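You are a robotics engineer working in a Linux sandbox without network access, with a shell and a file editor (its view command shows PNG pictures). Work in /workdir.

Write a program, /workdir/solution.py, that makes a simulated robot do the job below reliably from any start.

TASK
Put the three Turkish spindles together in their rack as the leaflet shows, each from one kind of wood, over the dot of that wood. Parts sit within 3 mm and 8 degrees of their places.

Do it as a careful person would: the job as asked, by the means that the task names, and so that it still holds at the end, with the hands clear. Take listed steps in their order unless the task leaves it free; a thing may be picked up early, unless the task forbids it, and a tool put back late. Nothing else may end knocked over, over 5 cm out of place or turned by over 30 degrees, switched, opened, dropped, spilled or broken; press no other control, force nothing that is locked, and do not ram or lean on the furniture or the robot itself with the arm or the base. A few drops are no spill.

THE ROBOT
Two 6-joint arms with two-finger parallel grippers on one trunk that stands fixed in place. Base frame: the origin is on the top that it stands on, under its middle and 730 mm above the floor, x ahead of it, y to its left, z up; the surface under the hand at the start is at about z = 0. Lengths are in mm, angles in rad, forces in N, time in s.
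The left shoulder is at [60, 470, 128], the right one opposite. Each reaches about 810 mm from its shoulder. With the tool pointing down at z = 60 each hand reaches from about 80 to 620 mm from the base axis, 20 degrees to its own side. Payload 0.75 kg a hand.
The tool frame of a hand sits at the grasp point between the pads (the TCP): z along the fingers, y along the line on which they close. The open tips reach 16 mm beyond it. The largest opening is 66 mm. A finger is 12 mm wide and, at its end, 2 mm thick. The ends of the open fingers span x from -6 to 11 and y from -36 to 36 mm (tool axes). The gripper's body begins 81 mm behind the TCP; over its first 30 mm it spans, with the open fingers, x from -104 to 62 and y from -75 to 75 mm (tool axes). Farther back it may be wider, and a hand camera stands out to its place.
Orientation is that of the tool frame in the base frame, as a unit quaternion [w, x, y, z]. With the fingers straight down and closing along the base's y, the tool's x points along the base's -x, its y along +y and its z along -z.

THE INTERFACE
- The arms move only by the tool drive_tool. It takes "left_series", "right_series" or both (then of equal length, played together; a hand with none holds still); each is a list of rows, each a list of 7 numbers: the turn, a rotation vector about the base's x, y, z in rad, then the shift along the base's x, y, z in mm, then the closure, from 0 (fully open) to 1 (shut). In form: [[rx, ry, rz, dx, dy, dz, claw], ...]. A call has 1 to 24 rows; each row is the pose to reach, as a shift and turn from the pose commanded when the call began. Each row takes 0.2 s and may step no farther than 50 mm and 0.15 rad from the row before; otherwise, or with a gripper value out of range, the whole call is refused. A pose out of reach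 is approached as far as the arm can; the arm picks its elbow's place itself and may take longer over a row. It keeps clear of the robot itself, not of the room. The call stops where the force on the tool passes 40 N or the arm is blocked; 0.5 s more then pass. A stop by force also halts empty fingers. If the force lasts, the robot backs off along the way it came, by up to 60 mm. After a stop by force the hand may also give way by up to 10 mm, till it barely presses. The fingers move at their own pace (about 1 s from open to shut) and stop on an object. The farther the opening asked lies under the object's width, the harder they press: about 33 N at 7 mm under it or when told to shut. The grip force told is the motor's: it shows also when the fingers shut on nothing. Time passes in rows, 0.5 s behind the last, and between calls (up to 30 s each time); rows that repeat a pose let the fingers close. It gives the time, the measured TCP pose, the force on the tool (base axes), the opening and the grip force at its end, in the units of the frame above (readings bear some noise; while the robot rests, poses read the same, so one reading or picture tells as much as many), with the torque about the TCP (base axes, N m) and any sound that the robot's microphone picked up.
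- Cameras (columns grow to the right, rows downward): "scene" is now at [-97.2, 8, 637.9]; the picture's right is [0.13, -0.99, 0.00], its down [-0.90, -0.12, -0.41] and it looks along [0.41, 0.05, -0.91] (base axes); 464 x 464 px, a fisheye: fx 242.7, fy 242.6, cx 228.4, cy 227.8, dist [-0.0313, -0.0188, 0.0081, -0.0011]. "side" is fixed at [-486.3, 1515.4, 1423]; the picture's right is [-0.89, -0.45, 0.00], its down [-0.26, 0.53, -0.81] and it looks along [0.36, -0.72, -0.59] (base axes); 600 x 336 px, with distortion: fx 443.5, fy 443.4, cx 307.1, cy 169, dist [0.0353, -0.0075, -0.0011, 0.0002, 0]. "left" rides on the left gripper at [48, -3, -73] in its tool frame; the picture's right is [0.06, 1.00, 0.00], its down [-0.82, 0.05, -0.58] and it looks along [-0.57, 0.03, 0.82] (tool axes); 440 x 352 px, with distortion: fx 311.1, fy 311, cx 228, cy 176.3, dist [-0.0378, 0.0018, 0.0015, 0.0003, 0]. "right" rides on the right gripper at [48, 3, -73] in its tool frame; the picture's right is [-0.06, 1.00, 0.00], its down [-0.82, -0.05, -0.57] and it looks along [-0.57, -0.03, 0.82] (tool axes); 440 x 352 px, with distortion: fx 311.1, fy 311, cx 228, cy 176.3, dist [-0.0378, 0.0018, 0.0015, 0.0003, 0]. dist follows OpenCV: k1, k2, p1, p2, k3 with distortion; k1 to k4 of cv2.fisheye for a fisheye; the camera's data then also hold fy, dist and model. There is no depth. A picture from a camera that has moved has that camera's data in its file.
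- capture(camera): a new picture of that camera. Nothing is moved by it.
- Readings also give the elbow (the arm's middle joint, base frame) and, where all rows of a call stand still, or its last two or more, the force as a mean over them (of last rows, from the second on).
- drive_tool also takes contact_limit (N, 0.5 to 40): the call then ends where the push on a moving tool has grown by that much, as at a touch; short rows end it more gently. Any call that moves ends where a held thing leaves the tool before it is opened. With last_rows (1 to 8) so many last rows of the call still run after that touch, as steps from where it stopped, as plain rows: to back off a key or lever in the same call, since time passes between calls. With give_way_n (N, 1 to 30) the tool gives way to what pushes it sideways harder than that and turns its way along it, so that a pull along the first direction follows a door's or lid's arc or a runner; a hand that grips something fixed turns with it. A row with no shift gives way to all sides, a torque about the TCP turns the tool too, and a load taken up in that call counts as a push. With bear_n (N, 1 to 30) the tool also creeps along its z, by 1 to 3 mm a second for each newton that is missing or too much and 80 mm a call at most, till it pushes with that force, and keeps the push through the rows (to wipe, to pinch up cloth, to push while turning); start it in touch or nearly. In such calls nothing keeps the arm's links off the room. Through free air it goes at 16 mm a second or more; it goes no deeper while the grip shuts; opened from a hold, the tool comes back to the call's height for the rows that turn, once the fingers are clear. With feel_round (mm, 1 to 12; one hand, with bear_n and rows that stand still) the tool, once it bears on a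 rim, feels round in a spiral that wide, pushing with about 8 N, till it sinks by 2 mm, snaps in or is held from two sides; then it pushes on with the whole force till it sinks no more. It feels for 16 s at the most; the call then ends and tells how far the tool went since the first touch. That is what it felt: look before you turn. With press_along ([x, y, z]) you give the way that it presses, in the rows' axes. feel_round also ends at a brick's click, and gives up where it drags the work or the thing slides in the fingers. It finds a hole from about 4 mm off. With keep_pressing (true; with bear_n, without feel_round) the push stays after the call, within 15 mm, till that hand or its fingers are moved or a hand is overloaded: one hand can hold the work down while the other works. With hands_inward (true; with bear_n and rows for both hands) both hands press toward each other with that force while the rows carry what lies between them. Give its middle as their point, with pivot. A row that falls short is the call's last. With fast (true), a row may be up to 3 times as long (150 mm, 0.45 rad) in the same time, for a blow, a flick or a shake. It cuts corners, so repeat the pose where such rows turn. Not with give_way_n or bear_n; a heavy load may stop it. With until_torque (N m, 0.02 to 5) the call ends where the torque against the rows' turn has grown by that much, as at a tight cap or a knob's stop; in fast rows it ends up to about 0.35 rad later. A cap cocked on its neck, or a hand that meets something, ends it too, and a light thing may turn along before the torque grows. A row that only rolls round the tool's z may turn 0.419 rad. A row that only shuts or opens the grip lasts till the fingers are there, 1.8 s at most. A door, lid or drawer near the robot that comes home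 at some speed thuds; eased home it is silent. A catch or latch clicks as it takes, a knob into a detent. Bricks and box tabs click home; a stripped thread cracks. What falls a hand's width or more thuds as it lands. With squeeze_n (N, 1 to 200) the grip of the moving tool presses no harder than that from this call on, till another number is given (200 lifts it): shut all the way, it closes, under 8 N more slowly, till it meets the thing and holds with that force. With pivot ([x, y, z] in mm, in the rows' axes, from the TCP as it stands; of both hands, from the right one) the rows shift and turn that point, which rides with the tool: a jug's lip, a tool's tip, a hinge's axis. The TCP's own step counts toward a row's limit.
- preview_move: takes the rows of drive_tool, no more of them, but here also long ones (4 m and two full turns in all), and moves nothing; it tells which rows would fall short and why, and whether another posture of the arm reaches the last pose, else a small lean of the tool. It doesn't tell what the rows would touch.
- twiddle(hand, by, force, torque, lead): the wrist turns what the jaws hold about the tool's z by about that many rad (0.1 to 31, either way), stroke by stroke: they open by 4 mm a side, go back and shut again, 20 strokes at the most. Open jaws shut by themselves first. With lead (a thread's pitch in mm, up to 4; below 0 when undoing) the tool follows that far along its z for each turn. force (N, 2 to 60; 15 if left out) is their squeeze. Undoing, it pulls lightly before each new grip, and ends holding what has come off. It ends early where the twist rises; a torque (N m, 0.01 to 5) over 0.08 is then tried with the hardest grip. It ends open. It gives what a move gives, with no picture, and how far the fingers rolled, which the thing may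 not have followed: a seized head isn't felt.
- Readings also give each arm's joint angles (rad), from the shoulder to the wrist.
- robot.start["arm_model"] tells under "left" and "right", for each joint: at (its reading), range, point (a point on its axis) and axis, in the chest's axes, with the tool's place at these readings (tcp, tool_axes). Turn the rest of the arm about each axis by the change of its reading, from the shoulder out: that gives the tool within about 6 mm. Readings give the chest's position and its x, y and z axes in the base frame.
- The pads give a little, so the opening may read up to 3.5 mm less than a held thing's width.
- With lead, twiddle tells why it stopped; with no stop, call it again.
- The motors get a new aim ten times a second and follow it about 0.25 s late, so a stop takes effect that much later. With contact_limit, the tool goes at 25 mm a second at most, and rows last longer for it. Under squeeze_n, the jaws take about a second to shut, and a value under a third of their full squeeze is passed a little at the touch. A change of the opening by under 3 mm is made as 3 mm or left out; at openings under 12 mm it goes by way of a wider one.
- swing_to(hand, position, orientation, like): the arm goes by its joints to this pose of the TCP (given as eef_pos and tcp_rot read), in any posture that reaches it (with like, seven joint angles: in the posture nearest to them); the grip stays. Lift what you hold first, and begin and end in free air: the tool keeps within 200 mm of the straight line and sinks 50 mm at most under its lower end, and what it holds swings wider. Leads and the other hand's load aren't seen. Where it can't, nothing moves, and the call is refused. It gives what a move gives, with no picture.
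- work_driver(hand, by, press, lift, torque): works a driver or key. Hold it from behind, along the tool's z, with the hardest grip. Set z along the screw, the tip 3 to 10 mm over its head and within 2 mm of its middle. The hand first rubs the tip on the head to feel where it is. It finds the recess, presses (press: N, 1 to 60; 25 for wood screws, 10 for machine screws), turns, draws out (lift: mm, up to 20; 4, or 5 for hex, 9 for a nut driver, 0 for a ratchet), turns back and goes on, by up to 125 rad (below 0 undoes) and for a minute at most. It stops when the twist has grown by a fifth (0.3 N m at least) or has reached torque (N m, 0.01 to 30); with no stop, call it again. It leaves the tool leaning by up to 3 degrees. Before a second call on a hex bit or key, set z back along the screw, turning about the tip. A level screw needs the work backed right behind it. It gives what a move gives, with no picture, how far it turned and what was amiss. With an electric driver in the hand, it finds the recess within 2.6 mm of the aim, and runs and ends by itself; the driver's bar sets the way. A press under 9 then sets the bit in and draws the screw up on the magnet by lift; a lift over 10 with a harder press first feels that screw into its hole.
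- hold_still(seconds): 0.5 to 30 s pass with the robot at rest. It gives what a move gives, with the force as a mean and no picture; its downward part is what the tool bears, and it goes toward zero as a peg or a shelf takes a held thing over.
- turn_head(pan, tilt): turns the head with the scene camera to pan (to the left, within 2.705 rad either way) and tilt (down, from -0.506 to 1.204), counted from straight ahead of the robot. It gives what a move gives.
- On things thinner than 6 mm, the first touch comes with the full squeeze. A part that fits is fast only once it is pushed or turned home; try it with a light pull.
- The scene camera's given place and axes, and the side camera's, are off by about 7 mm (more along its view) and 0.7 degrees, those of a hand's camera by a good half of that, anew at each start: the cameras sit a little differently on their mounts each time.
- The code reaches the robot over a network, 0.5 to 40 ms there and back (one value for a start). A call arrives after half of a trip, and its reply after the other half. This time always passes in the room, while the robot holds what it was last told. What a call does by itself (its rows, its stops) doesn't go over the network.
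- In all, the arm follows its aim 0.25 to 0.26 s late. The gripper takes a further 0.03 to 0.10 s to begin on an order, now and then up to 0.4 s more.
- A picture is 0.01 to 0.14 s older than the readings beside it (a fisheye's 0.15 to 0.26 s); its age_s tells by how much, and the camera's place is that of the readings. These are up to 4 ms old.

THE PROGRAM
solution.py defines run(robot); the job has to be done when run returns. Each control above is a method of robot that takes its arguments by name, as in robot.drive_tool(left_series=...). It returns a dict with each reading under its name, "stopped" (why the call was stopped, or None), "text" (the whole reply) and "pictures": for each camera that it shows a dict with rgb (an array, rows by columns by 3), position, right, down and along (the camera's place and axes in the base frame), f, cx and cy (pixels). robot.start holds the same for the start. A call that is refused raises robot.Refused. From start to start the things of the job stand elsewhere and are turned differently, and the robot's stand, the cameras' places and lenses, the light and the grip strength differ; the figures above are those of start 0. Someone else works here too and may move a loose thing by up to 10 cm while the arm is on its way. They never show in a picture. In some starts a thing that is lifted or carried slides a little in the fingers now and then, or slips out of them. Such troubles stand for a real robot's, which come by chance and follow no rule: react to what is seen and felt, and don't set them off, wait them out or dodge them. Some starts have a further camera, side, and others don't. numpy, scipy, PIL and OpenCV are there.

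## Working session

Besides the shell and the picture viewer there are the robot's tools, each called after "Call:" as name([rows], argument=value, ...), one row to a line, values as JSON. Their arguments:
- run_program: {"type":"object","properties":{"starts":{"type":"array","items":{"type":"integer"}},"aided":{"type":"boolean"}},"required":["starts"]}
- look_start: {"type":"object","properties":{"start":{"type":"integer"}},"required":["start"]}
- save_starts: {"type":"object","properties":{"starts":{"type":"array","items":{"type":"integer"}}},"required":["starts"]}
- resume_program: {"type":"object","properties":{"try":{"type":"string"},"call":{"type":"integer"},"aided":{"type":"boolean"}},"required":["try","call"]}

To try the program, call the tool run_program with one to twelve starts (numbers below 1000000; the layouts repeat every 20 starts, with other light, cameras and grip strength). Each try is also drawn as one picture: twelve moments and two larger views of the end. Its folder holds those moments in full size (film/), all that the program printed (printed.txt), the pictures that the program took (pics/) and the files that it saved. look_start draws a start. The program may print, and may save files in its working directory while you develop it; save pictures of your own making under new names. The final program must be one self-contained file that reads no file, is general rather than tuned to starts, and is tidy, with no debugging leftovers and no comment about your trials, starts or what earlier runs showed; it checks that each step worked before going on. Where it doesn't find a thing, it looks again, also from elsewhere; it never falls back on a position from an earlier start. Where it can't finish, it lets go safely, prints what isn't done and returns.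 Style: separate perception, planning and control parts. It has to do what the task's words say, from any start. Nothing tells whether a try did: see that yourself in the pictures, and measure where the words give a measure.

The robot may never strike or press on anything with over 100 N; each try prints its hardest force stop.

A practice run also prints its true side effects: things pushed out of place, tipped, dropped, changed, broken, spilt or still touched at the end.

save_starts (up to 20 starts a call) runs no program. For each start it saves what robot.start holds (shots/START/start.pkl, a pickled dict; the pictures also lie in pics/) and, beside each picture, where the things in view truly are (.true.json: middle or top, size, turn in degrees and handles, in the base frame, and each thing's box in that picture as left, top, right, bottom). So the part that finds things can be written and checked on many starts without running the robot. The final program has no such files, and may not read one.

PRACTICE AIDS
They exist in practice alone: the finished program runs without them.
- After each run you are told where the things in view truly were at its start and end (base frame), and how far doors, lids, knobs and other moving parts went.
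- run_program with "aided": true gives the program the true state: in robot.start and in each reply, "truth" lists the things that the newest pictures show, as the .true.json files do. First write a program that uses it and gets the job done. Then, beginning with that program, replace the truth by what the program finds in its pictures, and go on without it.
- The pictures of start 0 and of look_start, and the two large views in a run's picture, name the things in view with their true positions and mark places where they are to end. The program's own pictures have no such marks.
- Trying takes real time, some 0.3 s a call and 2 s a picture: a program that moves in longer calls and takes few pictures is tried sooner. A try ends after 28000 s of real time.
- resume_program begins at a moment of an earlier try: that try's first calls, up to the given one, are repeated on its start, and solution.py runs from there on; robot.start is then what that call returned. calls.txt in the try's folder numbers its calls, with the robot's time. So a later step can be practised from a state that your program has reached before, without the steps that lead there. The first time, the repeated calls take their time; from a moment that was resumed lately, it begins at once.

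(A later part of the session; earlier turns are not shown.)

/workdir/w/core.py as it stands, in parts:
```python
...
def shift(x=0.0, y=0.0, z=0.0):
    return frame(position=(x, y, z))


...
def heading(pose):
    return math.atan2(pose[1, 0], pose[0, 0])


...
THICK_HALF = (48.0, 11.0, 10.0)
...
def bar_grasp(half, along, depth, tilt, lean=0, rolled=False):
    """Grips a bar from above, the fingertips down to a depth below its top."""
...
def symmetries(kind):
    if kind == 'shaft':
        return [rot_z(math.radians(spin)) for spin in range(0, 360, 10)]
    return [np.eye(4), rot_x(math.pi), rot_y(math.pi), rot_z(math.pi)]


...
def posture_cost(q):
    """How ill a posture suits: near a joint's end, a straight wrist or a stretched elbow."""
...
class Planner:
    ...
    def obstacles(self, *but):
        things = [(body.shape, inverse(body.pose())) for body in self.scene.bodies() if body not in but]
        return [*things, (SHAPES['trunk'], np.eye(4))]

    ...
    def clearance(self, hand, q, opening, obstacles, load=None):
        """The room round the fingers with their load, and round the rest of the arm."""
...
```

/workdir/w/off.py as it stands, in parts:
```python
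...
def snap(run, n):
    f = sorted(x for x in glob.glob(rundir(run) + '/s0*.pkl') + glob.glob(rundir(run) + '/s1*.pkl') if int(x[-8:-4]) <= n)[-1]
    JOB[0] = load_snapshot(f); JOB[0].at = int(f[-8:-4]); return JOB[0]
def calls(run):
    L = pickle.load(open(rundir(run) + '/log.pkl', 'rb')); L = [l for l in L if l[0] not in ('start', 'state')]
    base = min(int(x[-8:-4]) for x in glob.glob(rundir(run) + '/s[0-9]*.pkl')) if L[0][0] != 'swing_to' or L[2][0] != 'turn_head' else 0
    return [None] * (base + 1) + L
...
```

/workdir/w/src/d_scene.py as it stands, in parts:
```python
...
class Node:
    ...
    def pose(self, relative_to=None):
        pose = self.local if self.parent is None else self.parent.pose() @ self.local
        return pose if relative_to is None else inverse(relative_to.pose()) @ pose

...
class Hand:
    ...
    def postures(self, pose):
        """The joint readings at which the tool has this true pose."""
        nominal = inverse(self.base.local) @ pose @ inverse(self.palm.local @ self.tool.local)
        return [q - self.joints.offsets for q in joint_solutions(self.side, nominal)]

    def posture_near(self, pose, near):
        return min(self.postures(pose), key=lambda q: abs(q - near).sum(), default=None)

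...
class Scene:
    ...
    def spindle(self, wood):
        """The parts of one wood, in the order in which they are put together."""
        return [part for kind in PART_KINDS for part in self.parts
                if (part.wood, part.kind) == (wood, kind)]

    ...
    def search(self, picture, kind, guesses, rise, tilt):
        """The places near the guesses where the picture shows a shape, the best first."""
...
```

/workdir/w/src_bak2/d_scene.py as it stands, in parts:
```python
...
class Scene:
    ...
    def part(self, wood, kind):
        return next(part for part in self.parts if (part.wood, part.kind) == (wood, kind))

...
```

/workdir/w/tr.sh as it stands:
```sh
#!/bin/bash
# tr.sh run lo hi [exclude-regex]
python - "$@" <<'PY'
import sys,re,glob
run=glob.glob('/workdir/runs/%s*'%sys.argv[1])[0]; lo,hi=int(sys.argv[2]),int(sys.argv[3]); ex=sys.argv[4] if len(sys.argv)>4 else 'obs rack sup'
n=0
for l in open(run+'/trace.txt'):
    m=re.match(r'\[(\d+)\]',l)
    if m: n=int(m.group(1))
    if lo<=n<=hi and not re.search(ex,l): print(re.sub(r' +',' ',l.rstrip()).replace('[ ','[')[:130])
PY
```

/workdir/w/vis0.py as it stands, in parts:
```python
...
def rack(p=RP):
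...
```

Call:
run_program(starts=[5,4,9,13], aided=true)

```text
start 5: the program ran to its end; ended at 1013 s after 689 calls; force stops 0; side effects: none; picture: runs/014_start5/film.png
truly, at the start (base frame, mm): walnut thick arm middle [438.0, 268.0, 19.0], turned 90.0 degrees; walnut thin arm middle [275.0, -360.0, 19.0], turned -90.0 degrees; walnut shaft middle [406.0, -314.0, 72.0], turned -90.0 degrees; padauk thick arm middle [445.0, 25.0, 19.0], turned 2.0 degrees; padauk thin arm middle [275.0, -260.0, 19.0], turned -90.0 degrees; padauk shaft middle [404.0, -374.0, 72.0], turned -90.0 degrees; maple thick arm middle [259.0, 297.0, 19.0], turned 48.0 degrees; maple thin arm middle [275.0, -310.0, 19.0], turned -90.0 degrees; maple shaft middle [406.0, -254.0, 72.0], turned -90.0 degrees; spindle rack middle [315.0, -30.0, 68.0], turned -90.0 degrees; spindle rack kit board middle [335.0, -30.0, 27.0], turned -90.0 degrees; spindle rack leaflet middle [621.0, -30.0, 213.0], turned -90.0 degrees
truly, at the end (base frame, mm): walnut thick arm middle [315.0, 82.0, 125.0], turned 90.0 degrees; walnut thin arm middle [315.0, 82.0, 125.0], turned -91.0 degrees; walnut shaft middle [316.0, 83.0, 106.0], turned -147.0 degrees; padauk thick arm middle [315.0, -30.0, 125.0], turned -90.0 degrees; padauk thin arm middle [315.0, -30.0, 125.0], turned -90.0 degrees; padauk shaft middle [315.0, -29.0, 106.0], turned -41.0 degrees; maple thick arm middle [315.0, -142.0, 125.0], turned 90.0 degrees; maple thin arm middle [315.0, -142.0, 125.0], turned -90.0 degrees; maple shaft middle [316.0, -142.0, 106.0], turned -164.0 degrees
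[232] REFUSED swing_to it found no way there; nothing moved
[647] REFUSED swing_to it found no way there; nothing moved
END 689 t=1013 cpu 123 wall 1328 {'swing_to': 272, 'turn_head': 1, 'capture': 80, 'drive_tool': 813}

start 4: the program ran to its end; ended at 142 s after 74 calls; force stops 0; side effects: none; picture: runs/014_start4/film.png
truly, at the start (base frame, mm): walnut thick arm middle [152.0, 172.0, 11.0], turned 93.0 degrees; walnut thin arm middle [275.0, -310.0, 19.0], turned -90.0 degrees; walnut shaft middle [406.0, -264.0, 72.0], turned -90.0 degrees; padauk thick arm middle [466.0, 157.0, 19.0], turned -131.0 degrees; padauk thin arm middle [275.0, -210.0, 19.0], turned -90.0 degrees; padauk shaft middle [404.0, -324.0, 72.0], turned -90.0 degrees; maple thick arm middle [489.0, 299.0, 19.0], turned 121.0 degrees; maple thin arm middle [275.0, -260.0, 19.0], turned -90.0 degrees; maple shaft middle [406.0, -204.0, 72.0], turned -90.0 degrees; spindle rack middle [315.0, 20.0, 68.0], turned -90.0 degrees; spindle rack kit board middle [335.0, 20.0, 27.0], turned -90.0 degrees; spindle rack leaflet middle [621.0, 20.0, 213.0], turned -90.0 degrees
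truly, at the end (base frame, mm): walnut thick arm middle [152.0, 172.0, 11.0], turned 93.0 degrees; walnut thin arm middle [275.0, -310.0, 19.0], turned -90.0 degrees; walnut shaft middle [406.0, -264.0, 72.0], turned -90.0 degrees; padauk thick arm middle [466.0, 157.0, 19.0], turned -131.0 degrees; padauk thin arm middle [275.0, -210.0, 19.0], turned -90.0 degrees; padauk shaft middle [404.0, -324.0, 72.0], turned -90.0 degrees; maple thick arm middle [489.0, 299.0, 19.0], turned 121.0 degrees; maple thin arm middle [275.0, -260.0, 19.0], turned -90.0 degrees; maple shaft middle [406.0, -204.0, 72.0], turned -90.0 degrees
[73] REFUSED swing_to it found no way there; nothing moved
the left arm did not arrive: None
the left hand has no free way
the left hand has no free way
the left hand has no free way
the left hand has no free way
the left hand has no free way
the left hand has no free way
the left hand has no free way
the left hand has no free way
Traceback (most recent call last):
  File "solution.py", line 2069, in run
    job = JOB[0] = Job(robot); job.run()
                               ~~~~~~~^^
  File "solution.py", line 1968, in run
    self.work()
    ~~~~~~~~~^^
  File "solution.py", line 1964, in work
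    self.park(arm)
    ~~~~~~~~~^^^^^
  File "solution.py", line 1676, in park
    for q in self.planner.route(arm.hand, posture, arm.load):
             ~~~~~~~~~~~~~~~~~~^^^^^^^^^^^^^^^^^^^^^^^^^^^^^
  File "solution.py", line 1478, in route
    raise Trouble(f'the {hand.side} hand has no free way')
<run_path>.Trouble: the left hand has no free way
END 74 t=142 cpu 73 wall 237 {'swing_to': 90, 'turn_head': 1, 'capture': 21, 'drive_tool': 17}

start 9: the program ran to its end; ended at 684 s after 466 calls; force stops 0; side effects: none; picture: runs/014_start9/film.png
truly, at the start (base frame, mm): walnut thick arm middle [496.0, 16.0, 19.0], turned -80.0 degrees; walnut thin arm middle [275.0, -410.0, 19.0], turned -90.0 degrees; walnut shaft middle [406.0, -364.0, 72.0], turned -90.0 degrees; padauk thick arm middle [293.0, 260.0, 19.0], turned 86.0 degrees; padauk thin arm middle [275.0, -310.0, 19.0], turned -90.0 degrees; padauk shaft middle [404.0, -424.0, 72.0], turned -90.0 degrees; maple thick arm middle [515.0, 231.0, 17.0], turned 142.0 degrees; maple thin arm middle [275.0, -360.0, 19.0], turned -90.0 degrees; maple shaft middle [406.0, -304.0, 72.0], turned -90.0 degrees; spindle rack middle [315.0, -80.0, 68.0], turned -90.0 degrees; spindle rack kit board middle [335.0, -80.0, 27.0], turned -90.0 degrees; spindle rack leaflet middle [621.0, -80.0, 213.0], turned -90.0 degrees
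truly, at the end (base frame, mm): walnut thick arm middle [496.0, 16.0, 19.0], turned -80.0 degrees; walnut thin arm middle [275.0, -410.0, 19.0], turned -90.0 degrees; walnut shaft middle [406.0, -364.0, 72.0], turned -90.0 degrees; padauk thick arm middle [315.0, -80.0, 125.0], turned 90.0 degrees; padauk thin arm middle [315.0, -80.0, 125.0], turned -90.0 degrees; padauk shaft middle [316.0, -80.0, 106.0], turned -98.0 degrees; maple thick arm middle [315.0, -192.0, 125.0], turned 90.0 degrees; maple thin arm middle [315.0, -192.0, 125.0], turned -90.0 degrees; maple shaft middle [315.0, -192.0, 106.0], turned -153.0 degrees; spindle rack middle [315.0, -80.0, 68.0], turned -90.0 degrees
no hand can take the walnut thick arm where it lies
no hand can take the walnut thick arm where it lies
no hand can take the walnut thick arm where it lies
[428] REFUSED swing_to it found no way there; nothing moved
END 466 t=684 cpu 119 wall 907 {'swing_to': 214, 'turn_head': 1, 'capture': 60, 'drive_tool': 474}

start 13: the program ran to its end; ended at 1066 s after 752 calls; force stops 0; side effects: none; picture: runs/014_start13/film.png
truly, at the start (base frame, mm): walnut thick arm middle [396.0, -18.0, 19.0], turned -92.0 degrees; walnut thin arm middle [275.0, -410.0, 19.0], turned -90.0 degrees; walnut shaft middle [406.0, -364.0, 72.0], turned -90.0 degrees; padauk thick arm middle [378.0, 282.0, 19.0], turned 175.0 degrees; padauk thin arm middle [275.0, -310.0, 19.0], turned -90.0 degrees; padauk shaft middle [404.0, -424.0, 72.0], turned -90.0 degrees; maple thick arm middle [209.0, 289.0, 19.0], turned -90.0 degrees; maple thin arm middle [275.0, -360.0, 19.0], turned -90.0 degrees; maple shaft middle [406.0, -304.0, 72.0], turned -90.0 degrees; spindle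 rack middle [315.0, -80.0, 68.0], turned -90.0 degrees; spindle rack leaflet middle [621.0, -80.0, 213.0], turned -90.0 degrees; spindle rack kit board middle [335.0, -80.0, 27.0], turned -90.0 degrees
truly, at the end (base frame, mm): walnut thick arm middle [315.0, 32.0, 125.0], turned 90.0 degrees; walnut thin arm middle [315.0, 32.0, 125.0], turned -90.0 degrees; walnut shaft middle [315.0, 31.0, 106.0], turned -101.0 degrees; padauk thick arm middle [315.0, -80.0, 125.0], turned 90.0 degrees; padauk thin arm middle [315.0, -80.0, 125.0], turned -91.0 degrees; padauk shaft middle [315.0, -80.0, 106.0], turned -51.0 degrees; maple thick arm middle [315.0, -192.0, 125.0], turned -90.0 degrees; maple thin arm middle [315.0, -192.0, 125.0], turned -90.0 degrees; maple shaft middle [316.0, -192.0, 106.0], turned -169.0 degrees; spindle rack middle [315.0, -80.0, 68.0], turned -90.0 degrees
[247] REFUSED swing_to it found no way there; nothing moved
[715] REFUSED swing_to it found no way there; nothing moved
END 752 t=1066 cpu 137 wall 1416 {'swing_to': 282, 'turn_head': 1, 'capture': 87, 'drive_tool': 871}
```

```bash
cd /workdir/w; ./tr.sh 014_start4 60 74 'obs rack'; cat > t8.py <<'EOF'
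from off import *
for run,ns in (('014_start4',(72,73,74)),('014_start5',(231,232,233,234,646,647,648,649)),('014_start13',(246,247,248,714,715,716))):
    C=calls(run)
    for n in ns:
        nm,kw,r=C[n]
        if nm=='swing_to':
            s=kw['hand']; print(run,n,s,'like',np.delete(kw['like'],2),np.round(kw['position']),'->',r and np.delete(r[s+'_joint angles'],2),r and r[s+'_eef_pos'])
        else: print(run,n,nm,'L',np.delete(r.get('left_joint angles',[0]*7),2),'R',np.delete(r.get('right_joint angles',[0]*7),2))
C=calls('014_start4'); print(C[74][2]['text'][:600])
for n in range(66,72):
    nm,kw,r=C[n]
    if nm=='swing_to': s=kw['hand']; print(n,s,np.delete(r[s+'_joint angles'],2),r[s+'_eef_pos'])
EOF
python t8.py
```

```text
[63] located block [413. -328. 9.] up [0. 0. 1.] sup 0.82 n 55
[63] obs padauk shaft sup 0.82 n 20 step 0.8 err [8.9 -3.3 0.1] tilt 1/1
[63] located walnut thin arm [283. -312. 16.] up [0. 0. 1.] sup 0.69 n 68 err [7.8 -2. -2.5] tilt 0/0
[73] REFUSED swing_to it found no way there; nothing moved
the left arm did not arrive: None
[74] SEARCH t=142 cpu=72
the left hand has no free way
[74] SEARCH t=142 cpu=72
the left hand has no free way
[74] SEARCH t=142 cpu=72
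the left hand has no free way
[74] INSPECT padauk thick arm t=142 cpu=72
the left hand has no free way
[74] INSPECT padauk thick arm t=142 cpu=72
the left hand has no free way
[74] INSPECT padauk thick arm t=142 cpu=72
the left hand has no free way
[74] INSPECT maple thick arm t=142 cpu=72
the left hand has no free way
[74] INSPECT maple thick arm t=142 cpu=72
the left hand has no free way
Traceback (most recent call last):
 File "solution.py", line 2069, in run
 job = JOB[0] = Job(robot); job.run()
 ~~~~~~~^^
 File "solution.py", line 1968, in run
 self.work()
 ~~~~~~~~~^^
 File "solution.py", line 1964, in work
 self.park(arm)
 ~~~~~~~~~^^^^^
 File "solution.py", line 1676, in park
 for q in self.planner.route(arm.hand, posture, arm.load):
 ~~~~~~~~~~~~~~~~~~^^^^^^^^^^^^^^^^^^^^^^^^^^^^^
 File "solution.py", line 1478, in route
 raise Trouble(f'the {hand.side} hand has no free way')
<run_path>.Trouble: the left hand has no free way
END 74 t=142 cpu 73 wall 237 {'swing_to': 90, 'turn_head': 1, 'capture': 21, 'drive_tool': 17}
014_start4 72 left like [ 0.15 -0.47  1.38 -0.38  1.47 -1.89] [352. 502. 474.] -> [ 0.15 -0.45  1.38 -0.38  1.47 -1.9 ] [358.4, 500.0, 467.2]
014_start4 73 left like [-1.05 -1.61  2.29 -0.06  1.83 -2.05] [ 53. 480. 248.] -> None None
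014_start4 74 left like [-0.45 -1.03  1.84 -0.22  1.65 -1.98] [142. 558. 390.] -> [-0.36 -1.02  1.83 -0.27  1.66 -1.92] [146.1, 557.8, 392.1]
014_start5 231 right like [-0.15 -0.21  1.99  1.27  1.5   1.03] [ 378. -327.  310.] -> [-0.16 -0.18  1.99  1.26  1.5   1.02] [382.1, -328.7, 298.0]
014_start5 232 right like [ 1.34  0.05  1.34 -1.06  0.86 -1.77] [306.  -3. 428.] -> None None
014_start5 233 right like [ 0.59 -0.07  1.66  0.1   1.18 -0.37] [ 390. -224.  237.] -> [ 0.59 -0.03  1.66  0.1   1.19 -0.37] [392.1, -222.9, 222.5]
014_start5 234 right like [ 1.34  0.05  1.34 -1.06  0.86 -1.77] [306.  -3. 428.] -> [ 1.34  0.09  1.34 -1.05  0.88 -1.77] [309.4, 5.9, 405.1]
014_start5 646 right like [ 0.14 -0.49  2.34  1.7   0.79  1.1 ] [ 376. -282.  317.] -> [ 0.14 -0.46  2.35  1.69  0.8   1.1 ] [379.4, -281.8, 305.1]
014_start5 647 right like [ 1.34 -0.15  1.63 -1.05  1.65 -1.34] [ 298. -212.  362.] -> None None
014_start5 648 right like [ 0.74 -0.31  1.98  0.32  1.23 -0.12] [ 250. -215.  217.] -> [ 0.74 -0.28  1.98  0.32  1.23 -0.11] [251.2, -214.5, 208.7]
014_start5 649 right like [ 1.34 -0.15  1.63 -1.05  1.65 -1.34] [ 298. -212.  362.] -> [ 1.34 -0.12  1.63 -1.04  1.66 -1.34] [298.9, -206.8, 350.3]
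014_start13 246 right like [ 0.03 -0.71  2.55  1.86  0.51  1.07] [ 370. -365.  296.] -> [ 0.03 -0.69  2.56  1.84  0.52  1.08] [372.2, -365.4, 284.4]
014_start13 247 right like [ 1.38 -0.01  1.42 -1.19  1.06 -1.61] [306. -49. 426.] -> None None
014_start13 248 right like [ 0.71 -0.35  1.99  0.33  0.79 -0.27] [ 322. -186.  268.] -> [ 0.71 -0.33  1.98  0.32  0.81 -0.26] [323.3, -185.0, 258.2]
014_start13 714 right like [-0.02 -0.62  2.33  1.5   1.    1.11] [ 341. -309.  341.] -> [-0.03 -0.6   2.34  1.5   1.01  1.1 ] [343.4, -309.5, 329.5]
014_start13 715 right like [ 1.34 -0.44  1.82 -1.14  1.62 -1.26] [ 289. -291.  400.] -> None None
014_start13 716 right like [ 0.66 -0.52  2.07  0.18  1.31 -0.08] [ 243. -286.  236.] -> [ 0.66 -0.5   2.07  0.18  1.32 -0.08] [243.7, -284.5, 231.0]
time_s: 141.6
left_eef_pos: [146.1, 557.8, 392.1]
left_tcp_rot: [0.028, 0.62, 0.702, 0.35]
left_ft_force: [2.8, -0.4, 8.5]
left_moment: [0.1, -0.34, -0.16]
left_width: 66.0
left_finger_force: 0.1
left_joint angles: [-0.358, -1.025, 0.0, 1.829, -0.267, 1.658, -1.922]
left_elbow: [-150.9, 391.0, 334.9]
right_eef_pos: [258.6, -440.4, 298.5]
right_tcp_rot: [-0.004, 0.0, 1.0, -0.001]
right_ft_force: [5.8, -0.5, 3.4]
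right_moment: [0.07, -0.15, 0.04]
right_width: 66.0
right_finger_force: 0.1
right_joint angles: [0.148, -0.485, 0.0, 1.796, -0.002, 1.84, 0.148]
right_elbow: [-26.1, -483.1, 421.0]
ches
66 right [ 0.15 -0.48  1.79  0.    1.84  0.15] [260.4, -440.2, 299.2]
67 left [-0.27 -0.41  2.   -0.06  1.55 -1.27] [284.2, 544.4, 224.1]
69 left [-0.07 -0.29  1.69 -0.22  1.51 -1.58] [368.8, 533.5, 292.0]
70 left [ 0.15  0.15  1.38 -0.38  1.47 -1.9 ] [496.8, 480.2, 244.5]
```

```bash
cd /workdir/w; ./tr.sh 014_start9 0 100 'obs rack|shaft|block|thin' | head -24; cat > t9.py <<'EOF'
from off import *
job=snap('014_start9',80); print(job.at); sc=job.scene; pl=job.planner; part=sc.spindle('walnut')[0]
print(part.pose(), sc.stand.pose()[:3,3],heading(sc.stand.pose()), sc.rack.pose()[:3,3])
obs=pl.obstacles(part)
for lean in (12,24,34,40):
  for tilt in (-20,0,20,40):
    best=None
    for side,h in sc.hands.items():
      for sg in (1,-1):
        g=bar_grasp(THICK_HALF,0,16,tilt,sg*lean)
        for t in symmetries(part.kind):
            tool=part.pose()@t@g.tool
            if tool[2,2]<-.15:
              for q in h.postures(tool):
                if posture_cost(q)<9:
                    c=pl.clearance(h,q,g.opening,obs); c2=pl.clearance(h,h.posture_near(shift(z=60)@tool,q),g.opening,obs) if h.posture_near(shift(z=60)@tool,q) is not None else (-99,-99)
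                    if best is None or min(c)>min(best[1]): best=(side,c,c2,posture_cost(q))
    print(lean,tilt,best and (best[0],np.round(best[1],1),np.round(best[2],1),round(best[3],2)))
EOF
python t9.py
```

```text
[4] located rack [323. -82. 9.] up [0. -0. 1.] sup 0.65 n 267 err [7.8 -2.1 -0.5] tilt 0/0
[4] located board [341. -83. 0.] up [0. 0. 1.] sup 0.84 n 132
[4] located stand [540. -83. -0.] up [0. -0. 1.] sup 0.65 n 158
[6] grip 46 46.0
[9] grip 26 26.0
[12] grip 66.0 66.0
[23] grip 46 46.0
[26] grip 26 26.0
[29] grip 66.0 66.0
[39] SEARCH t=44 cpu=8
[42] located padauk thick arm [299. 259. 18.] up [0. -0. 1.] sup 0.77 n 81 err [6.5 -1.3 -1.2] tilt 0/0
[54] located walnut thick arm [504. 22. 12.] up [0. 0. 1.] sup 0.74 n 70 err [8.2 6.2 -6.8] tilt 0/0
[77] located maple thick arm [523. 232. 10.] up [0. -0.01 1. ] sup 0.81 n 78 err [7.6 1.2 -6.9] tilt 0/9
[77] INSPECT walnut thick arm t=143 cpu=75
no hand can take the walnut thick arm where it lies
no hand can take the walnut thick arm where it lies
no hand can take the walnut thick arm where it lies
[77] INSPECT padauk thick arm t=143 cpu=77
[79] obs padauk thick arm sup 0.81 n 148 step 0.5 err [6.1 -1.3 -1. ] tilt 0/0
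[81] obs padauk thick arm sup 0.83 n 146 step 1.3 err [6. -1.3 -1.2] tilt 0/0
[81] PLAN padauk thick arm left direct cost 1.22 [0.44 -0. 2.42 0.8 0.67 -1.82]
[81] PICK padauk thick arm t=152 cpu=78
[83] grip 36.0 36.0
[85] settled 2.04
77
[[ -0.18  -0.98   0.   503.56]
 [  0.98  -0.18  -0.    21.66]
 [  0.     0.     1.    11.98]
 [  0.     0.     0.     1.  ]] [537.7  -82.14  -0.02] 0.01115628312852456 [320.98 -81.33   8.98]
12 -20 ('left', array([-9.1, -2.9]), array([-0.1, 23.6]), np.float64(0.39))
12 0 None
12 20 ('left', array([-10. ,  -2.4]), array([-0.1, 24.1]), np.float64(0.41))
12 40 ('left', array([ -9. , -11.5]), array([-0.5, 14.2]), np.float64(0.66))
24 -20 ('left', array([-4.6, 23. ]), array([ 3.5, 33.9]), np.float64(0.49))
24 0 ('left', array([-4.8, 17.5]), array([ 1.9, 35.5]), np.float64(1.55))
24 20 ('left', array([-4.6, 23.8]), array([ 3.5, 34.1]), np.float64(0.05))
24 40 ('left', array([-4.4,  7.2]), array([ 3.5, 22.5]), np.float64(1.5))
34 -20 ('left', array([-4.8, -1.6]), array([ 7.5, 20.5]), np.float64(0.3))
34 0 ('right', array([-5.1,  5.3]), array([ 6.6, 21. ]), np.float64(1.21))
34 20 ('left', array([-4.7,  0.3]), array([ 7.5, 20.4]), np.float64(0.19))
34 40 ('right', array([-5. ,  1.3]), array([ 7.2, 11.6]), np.float64(0.91))
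40 -20 ('right', array([-4.9,  0.4]), array([10.2, 19. ]), np.float64(0.93))
40 0 ('left', array([-5.2, -0.8]), array([ 9.8, 14.7]), np.float64(0.95))
40 20 ('right', array([-4.8, -2.3]), array([10.3, 16.3]), np.float64(0.78))
40 40 ('right', array([-4.5,  3.5]), array([10.6, 16.4]), np.float64(1.22))
```

```bash
cd /workdir/w; cat > summ.py <<'EOF'
"""summary of traces: summ.py 014"""
import sys,glob,re,numpy as np
for d in sorted(glob.glob('/workdir/runs/%s*'%sys.argv[1]),key=lambda d:int(d.split('start')[1])):
    try: L=open(d+'/trace.txt').read().splitlines()
    except FileNotFoundError: continue
    out=[];cur='';st=[];F=0;fails=0;mis=[];errs=[]
    for l in L:
        if m:=re.search(r'PLAN (\w)\w+ (\w+) ?\w* (l|r)\w+ (\w)',l): out.append(f'{m[1]}{ {"thick":"K","thin":"N","shaft":"S"}[m[2]]}{m[3]}{"*" if m[4]=="r" else ""}')
        elif m:=re.search(r'push(\d\d+) ',l): out[-1]+='~'
        elif m:=re.search(r'settled ([\d.]+)',l): st.append(float(m[1]))
        elif 'FAILED' in l: fails+=1
        elif m:=re.search(r'misfit .* ([\d.]+)$',l): mis.append(float(m[1]))
        elif not l.startswith(('[',' ','END')): out.append('!')
        if m:=re.search(r' F \[(.*)\]',l): F=max(F,np.linalg.norm(eval(m[1])))
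    print(d.split('/')[-1][4:],' '.join(out),'| settle %.1f/%.1f'%(np.median(st or [0]),max(st or [0])),'F%.0f'%F,'fails',fails,'misfit %.1f'%max(mis or [0]))
EOF
python summ.py 014; grep -h FAILED ../runs/014_start{5,13,9}/trace.txt | sed 's/ \+/ /g' | tr '\n' ';' | cut -c1-1800
```

```text
start4 ! ! ! ! ! ! ! ! ! ! ! | settle 0.0/0.0 F0 fails 1 misfit 0.0
start5 wKl~ wNr* wNl wSr~~ pKl~~~ pNr~ pSr mKl* mKr mNr mSr~~ | settle 0.8/2.8 F25 fails 4 misfit 1.6
start9 ! ! ! pKl pNr pSr mKl* mKr~ mNr~ mSr | settle 0.8/2.1 F25 fails 6 misfit 1.3
start13 wKl* wKl~ wNr wSr pKl* pKr~ pNr pSr mKl* mKr mNr~~~ mNr~ mSr | settle 0.8/2.2 F28 fails 4 misfit 3.0
[61] obs walnut shaft FAILED n 11;[354] obs rack FAILED n 12;[367] obs padauk thick arm FAILED n 14;[459] obs padauk thin arm FAILED n 55;[86] obs rack FAILED n 13;[182] obs walnut thick arm FAILED n 12;[403] obs rack FAILED n 13;[407] obs padauk thick arm FAILED n 16;[62] obs walnut shaft FAILED n 13;[75] obs rack FAILED n 16;[141] obs rack FAILED n 11;[152] obs padauk thick arm FAILED n 15;[421] obs rack FAILED n 13;[455] obs maple shaft FAILED n 11;
```

```bash
cd /workdir/w; grep -n "PUT_IN\|PICK maple thin" ../runs/014_start13/trace.txt | tail -6; ./tr.sh 014_start13 578 665 'obs rack|grip' | cut -c1-100 | head -75
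```

```text
444:[564] PUT_IN right t=811 cpu=115
473:[592] PICK maple thin arm t=846 cpu=120
485:[609] PUT_IN right t=869 cpu=122
528:[645] PICK maple thin arm t=921 cpu=125
545:[660] PUT_IN right t=941 cpu=127
605:[713] PUT_IN right t=1011 cpu=134
[578] obs maple thick arm sup 0.86 n 83 step 1.1 err [-1.4 -5.9 -0.3] tilt 0/0
[581] push2 miss [-0.1 0.3 1.5] [0. -2. 2.] F [-1.6, -0.2, -9.1]
[581] INSPECT maple thick arm t=834 cpu=117
[585] obs maple thick arm sup 0.86 n 94 step 1.3 err [-1.3 -6. -0.2] tilt 0/0
[587] obs maple thick arm sup 0.81 n 116 step 1.6 err [-1.4 -6.1 -0.2] tilt 0/0
[587] misfit maple thick arm 0.24
[587] INSPECT maple thin arm t=841 cpu=118
[590] obs maple thin arm sup 0.86 n 87 step 0.9 err [-2.5 -6.2 -0.9] tilt 0/0
[592] obs maple thin arm sup 0.85 n 118 step 0.6 err [-2.5 -6.2 -0.9] tilt 0/0
[592] PLAN maple thin arm right direct cost 0.73 [0.49 -0.17 2.49 0.02 0.87 0.49]
[592] PICK maple thin arm t=846 cpu=120
[597] settled 1.08
[598] obs maple thin arm sup 0.85 n 102 step 1.2 err [-2.5 -6.2 -0.5] tilt 0/0
[600] settled 0.13
[601] obs maple thin arm sup 0.83 n 114 step 0.7 err [-2.5 -6.2 -0.5] tilt 0/0
[603] settled 0.41
[604] obs maple thin arm sup 0.82 n 117 step 1.0 err [-2.5 -6.2 -0.4] tilt 0/0
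[607] obs maple thin arm sup 0.84 n 95 step 1.3 err [-2.4 -6.1 -0.1] tilt 0/0
[608] push2 miss [-0.1 -0.1 0.8] [3. -1. 4.] F [-0.7, 0.6, -10.7]
[609] obs maple thin arm sup 0.81 n 95 step 0.9 err [-2.3 -6.1 0.2] tilt 0/0
[609] PUT_IN right t=869 cpu=122
[613] obs maple thin arm sup 0.78 n 95 step 1.2 err [-2.1 -5.4 -0.2] tilt 0/0
[613] obs maple thick arm sup 0.85 n 17 step 0.6 err [-1.3 -6.1 -0.3] tilt 0/0
[614] settled 1.19
[615] obs maple thin arm sup 0.82 n 95 step 1.0 err [-1.7 -5.6 0.3] tilt 0/0
[615] obs maple thick arm sup 0.81 n 73 step 2.3 err [-1.3 -6.2 -0.3] tilt 0/0
[620] settled 0.26
[621] obs maple thin arm sup 0.81 n 95 step 1.2 err [-1.4 -5.7 -0.3] tilt 0/0
[621] obs maple thick arm sup 0.81 n 76 step 1.3 err [-1.3 -6.2 -0.3] tilt 0/0
[622] push miss [0.6 0.1 -0. ] [1. 3. -0.] F [-8.1, -10.2, -4.7]
[623] push miss [1.3 -0.6 1. ] [1. 1. 2.] F [-7.5, -10.0, -4.7]
[624] push miss [1.3 -0.8 1.1] [1. 2. 2.] F [-9.4, -11.1, -4.2]
[625] push miss [1.7 0.5 0.5] [2. 2. 2.] F [-8.0, -10.3, -4.6]
[626] push miss [2.2 0.1 0.8] [2. 2. 2.] F [-9.4, -10.1, -5.3]
[627] push miss [1.1 -0.6 0.7] [3. 3. 2.] F [-9.7, -10.1, -4.4]
[628] push miss [2.1 -1.2 0.7] [4. 3. 2.] F [-11.0, -10.5, -1.8]
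[629] push miss [0.9 0.1 0.4] [1. -4. -0.] F [-9.4, -10.3, -5.4]
[630] push miss [1.9 -0.4 0.1] [1. -4. -0.] F [-9.8, -9.5, -5.4]
[631] obs maple thin arm sup 0.78 n 59 step 1.4 err [-1.3 -5.8 0.1] tilt 1/1
[631] obs maple thick arm sup 0.76 n 52 step 1.3 err [-1.3 -6.1 -0.3] tilt 0/0
[632] push10 miss [1.2 0.2 0.3] [4. 1. -3.] F [-2.2, -1.2, 5.5]
[633] obs maple thin arm sup 0.78 n 50 step 0.5 err [-1.6 -6.1 -0.5] tilt 0/0
[633] obs maple thick arm sup 0.75 n 50 step 1.2 err [-1.3 -6.1 -0.3] tilt 0/0
[634] push10 miss [1.4 0.3 0.4] [6. -4. -2.] F [0.1, -0.8, 7.0]
[635] obs maple thin arm sup 0.78 n 51 step 1.6 err [-1.9 -6.3 -0.6] tilt 0/0
[635] obs maple thick arm sup 0.75 n 48 step 1.3 err [-1.3 -6.1 -0.3] tilt 0/0
[636] push10 miss [2.2 -0.3 0.3] [0. -4. 1.] F [2.6, 2.9, 10.8]
[639] push2 miss [0.4 0.3 1.2] [2. -0. 4.] F [-0.9, -0.7, -9.2]
[639] INSPECT maple thin arm t=914 cpu=124
[643] obs maple thin arm sup 0.83 n 71 step 2.4 err [-1.2 -6.1 -0.2] tilt 0/0
[645] obs maple thin arm sup 0.86 n 79 step 1.3 err [-1.4 -6.2 -0.3] tilt 0/0
[645] misfit maple thin arm 2.96
[645] PLAN maple thin arm right direct cost 0.75 [0.85 0.06 1.8 0.02 1.33 0.85]
[645] PICK maple thin arm t=921 cpu=125
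[649] settled 0.63
[650] obs maple thin arm sup 0.83 n 67 step 1.1 err [-1.6 -6.2 -0.3] tilt 0/0
[651] settled 1.12
[652] obs maple thin arm sup 0.83 n 73 step 1.4 err [-1.6 -6.2 -0.4] tilt 0/0
[654] settled 0.78
[655] obs maple thin arm sup 0.80 n 77 step 1.6 err [-1.6 -6.2 -0.5] tilt 0/0
[658] obs maple thin arm sup 0.78 n 54 step 1.3 err [-1.6 -6.2 -1. ] tilt 1/0
[659] push2 miss [-0.2 1.8 0.5] [1. -5. 1.] F [-0.8, -1.4, -8.0]
[660] obs maple thin arm sup 0.78 n 95 step 1.3 err [-1.3 -5.7 0.1] tilt 1/0
[660] PUT_IN right t=941 cpu=127
[662] obs maple thin arm sup 0.77 n 94 step 1.1 err [-2. -5.6 0.1] tilt 0/0
[662] obs maple thick arm sup 0.85 n 17 step 1.8 err [-1.3 -6.1 -0.4] tilt 0/0
[663] settled 1.12
[664] obs maple thin arm sup 0.81 n 95 step 0.7 err [-1.6 -5.1 0.9] tilt 0/1
[664] obs maple thick arm sup 0.76 n 89 step 1.6 err [-1.3 -6.1 -0.4] tilt 0/0
```

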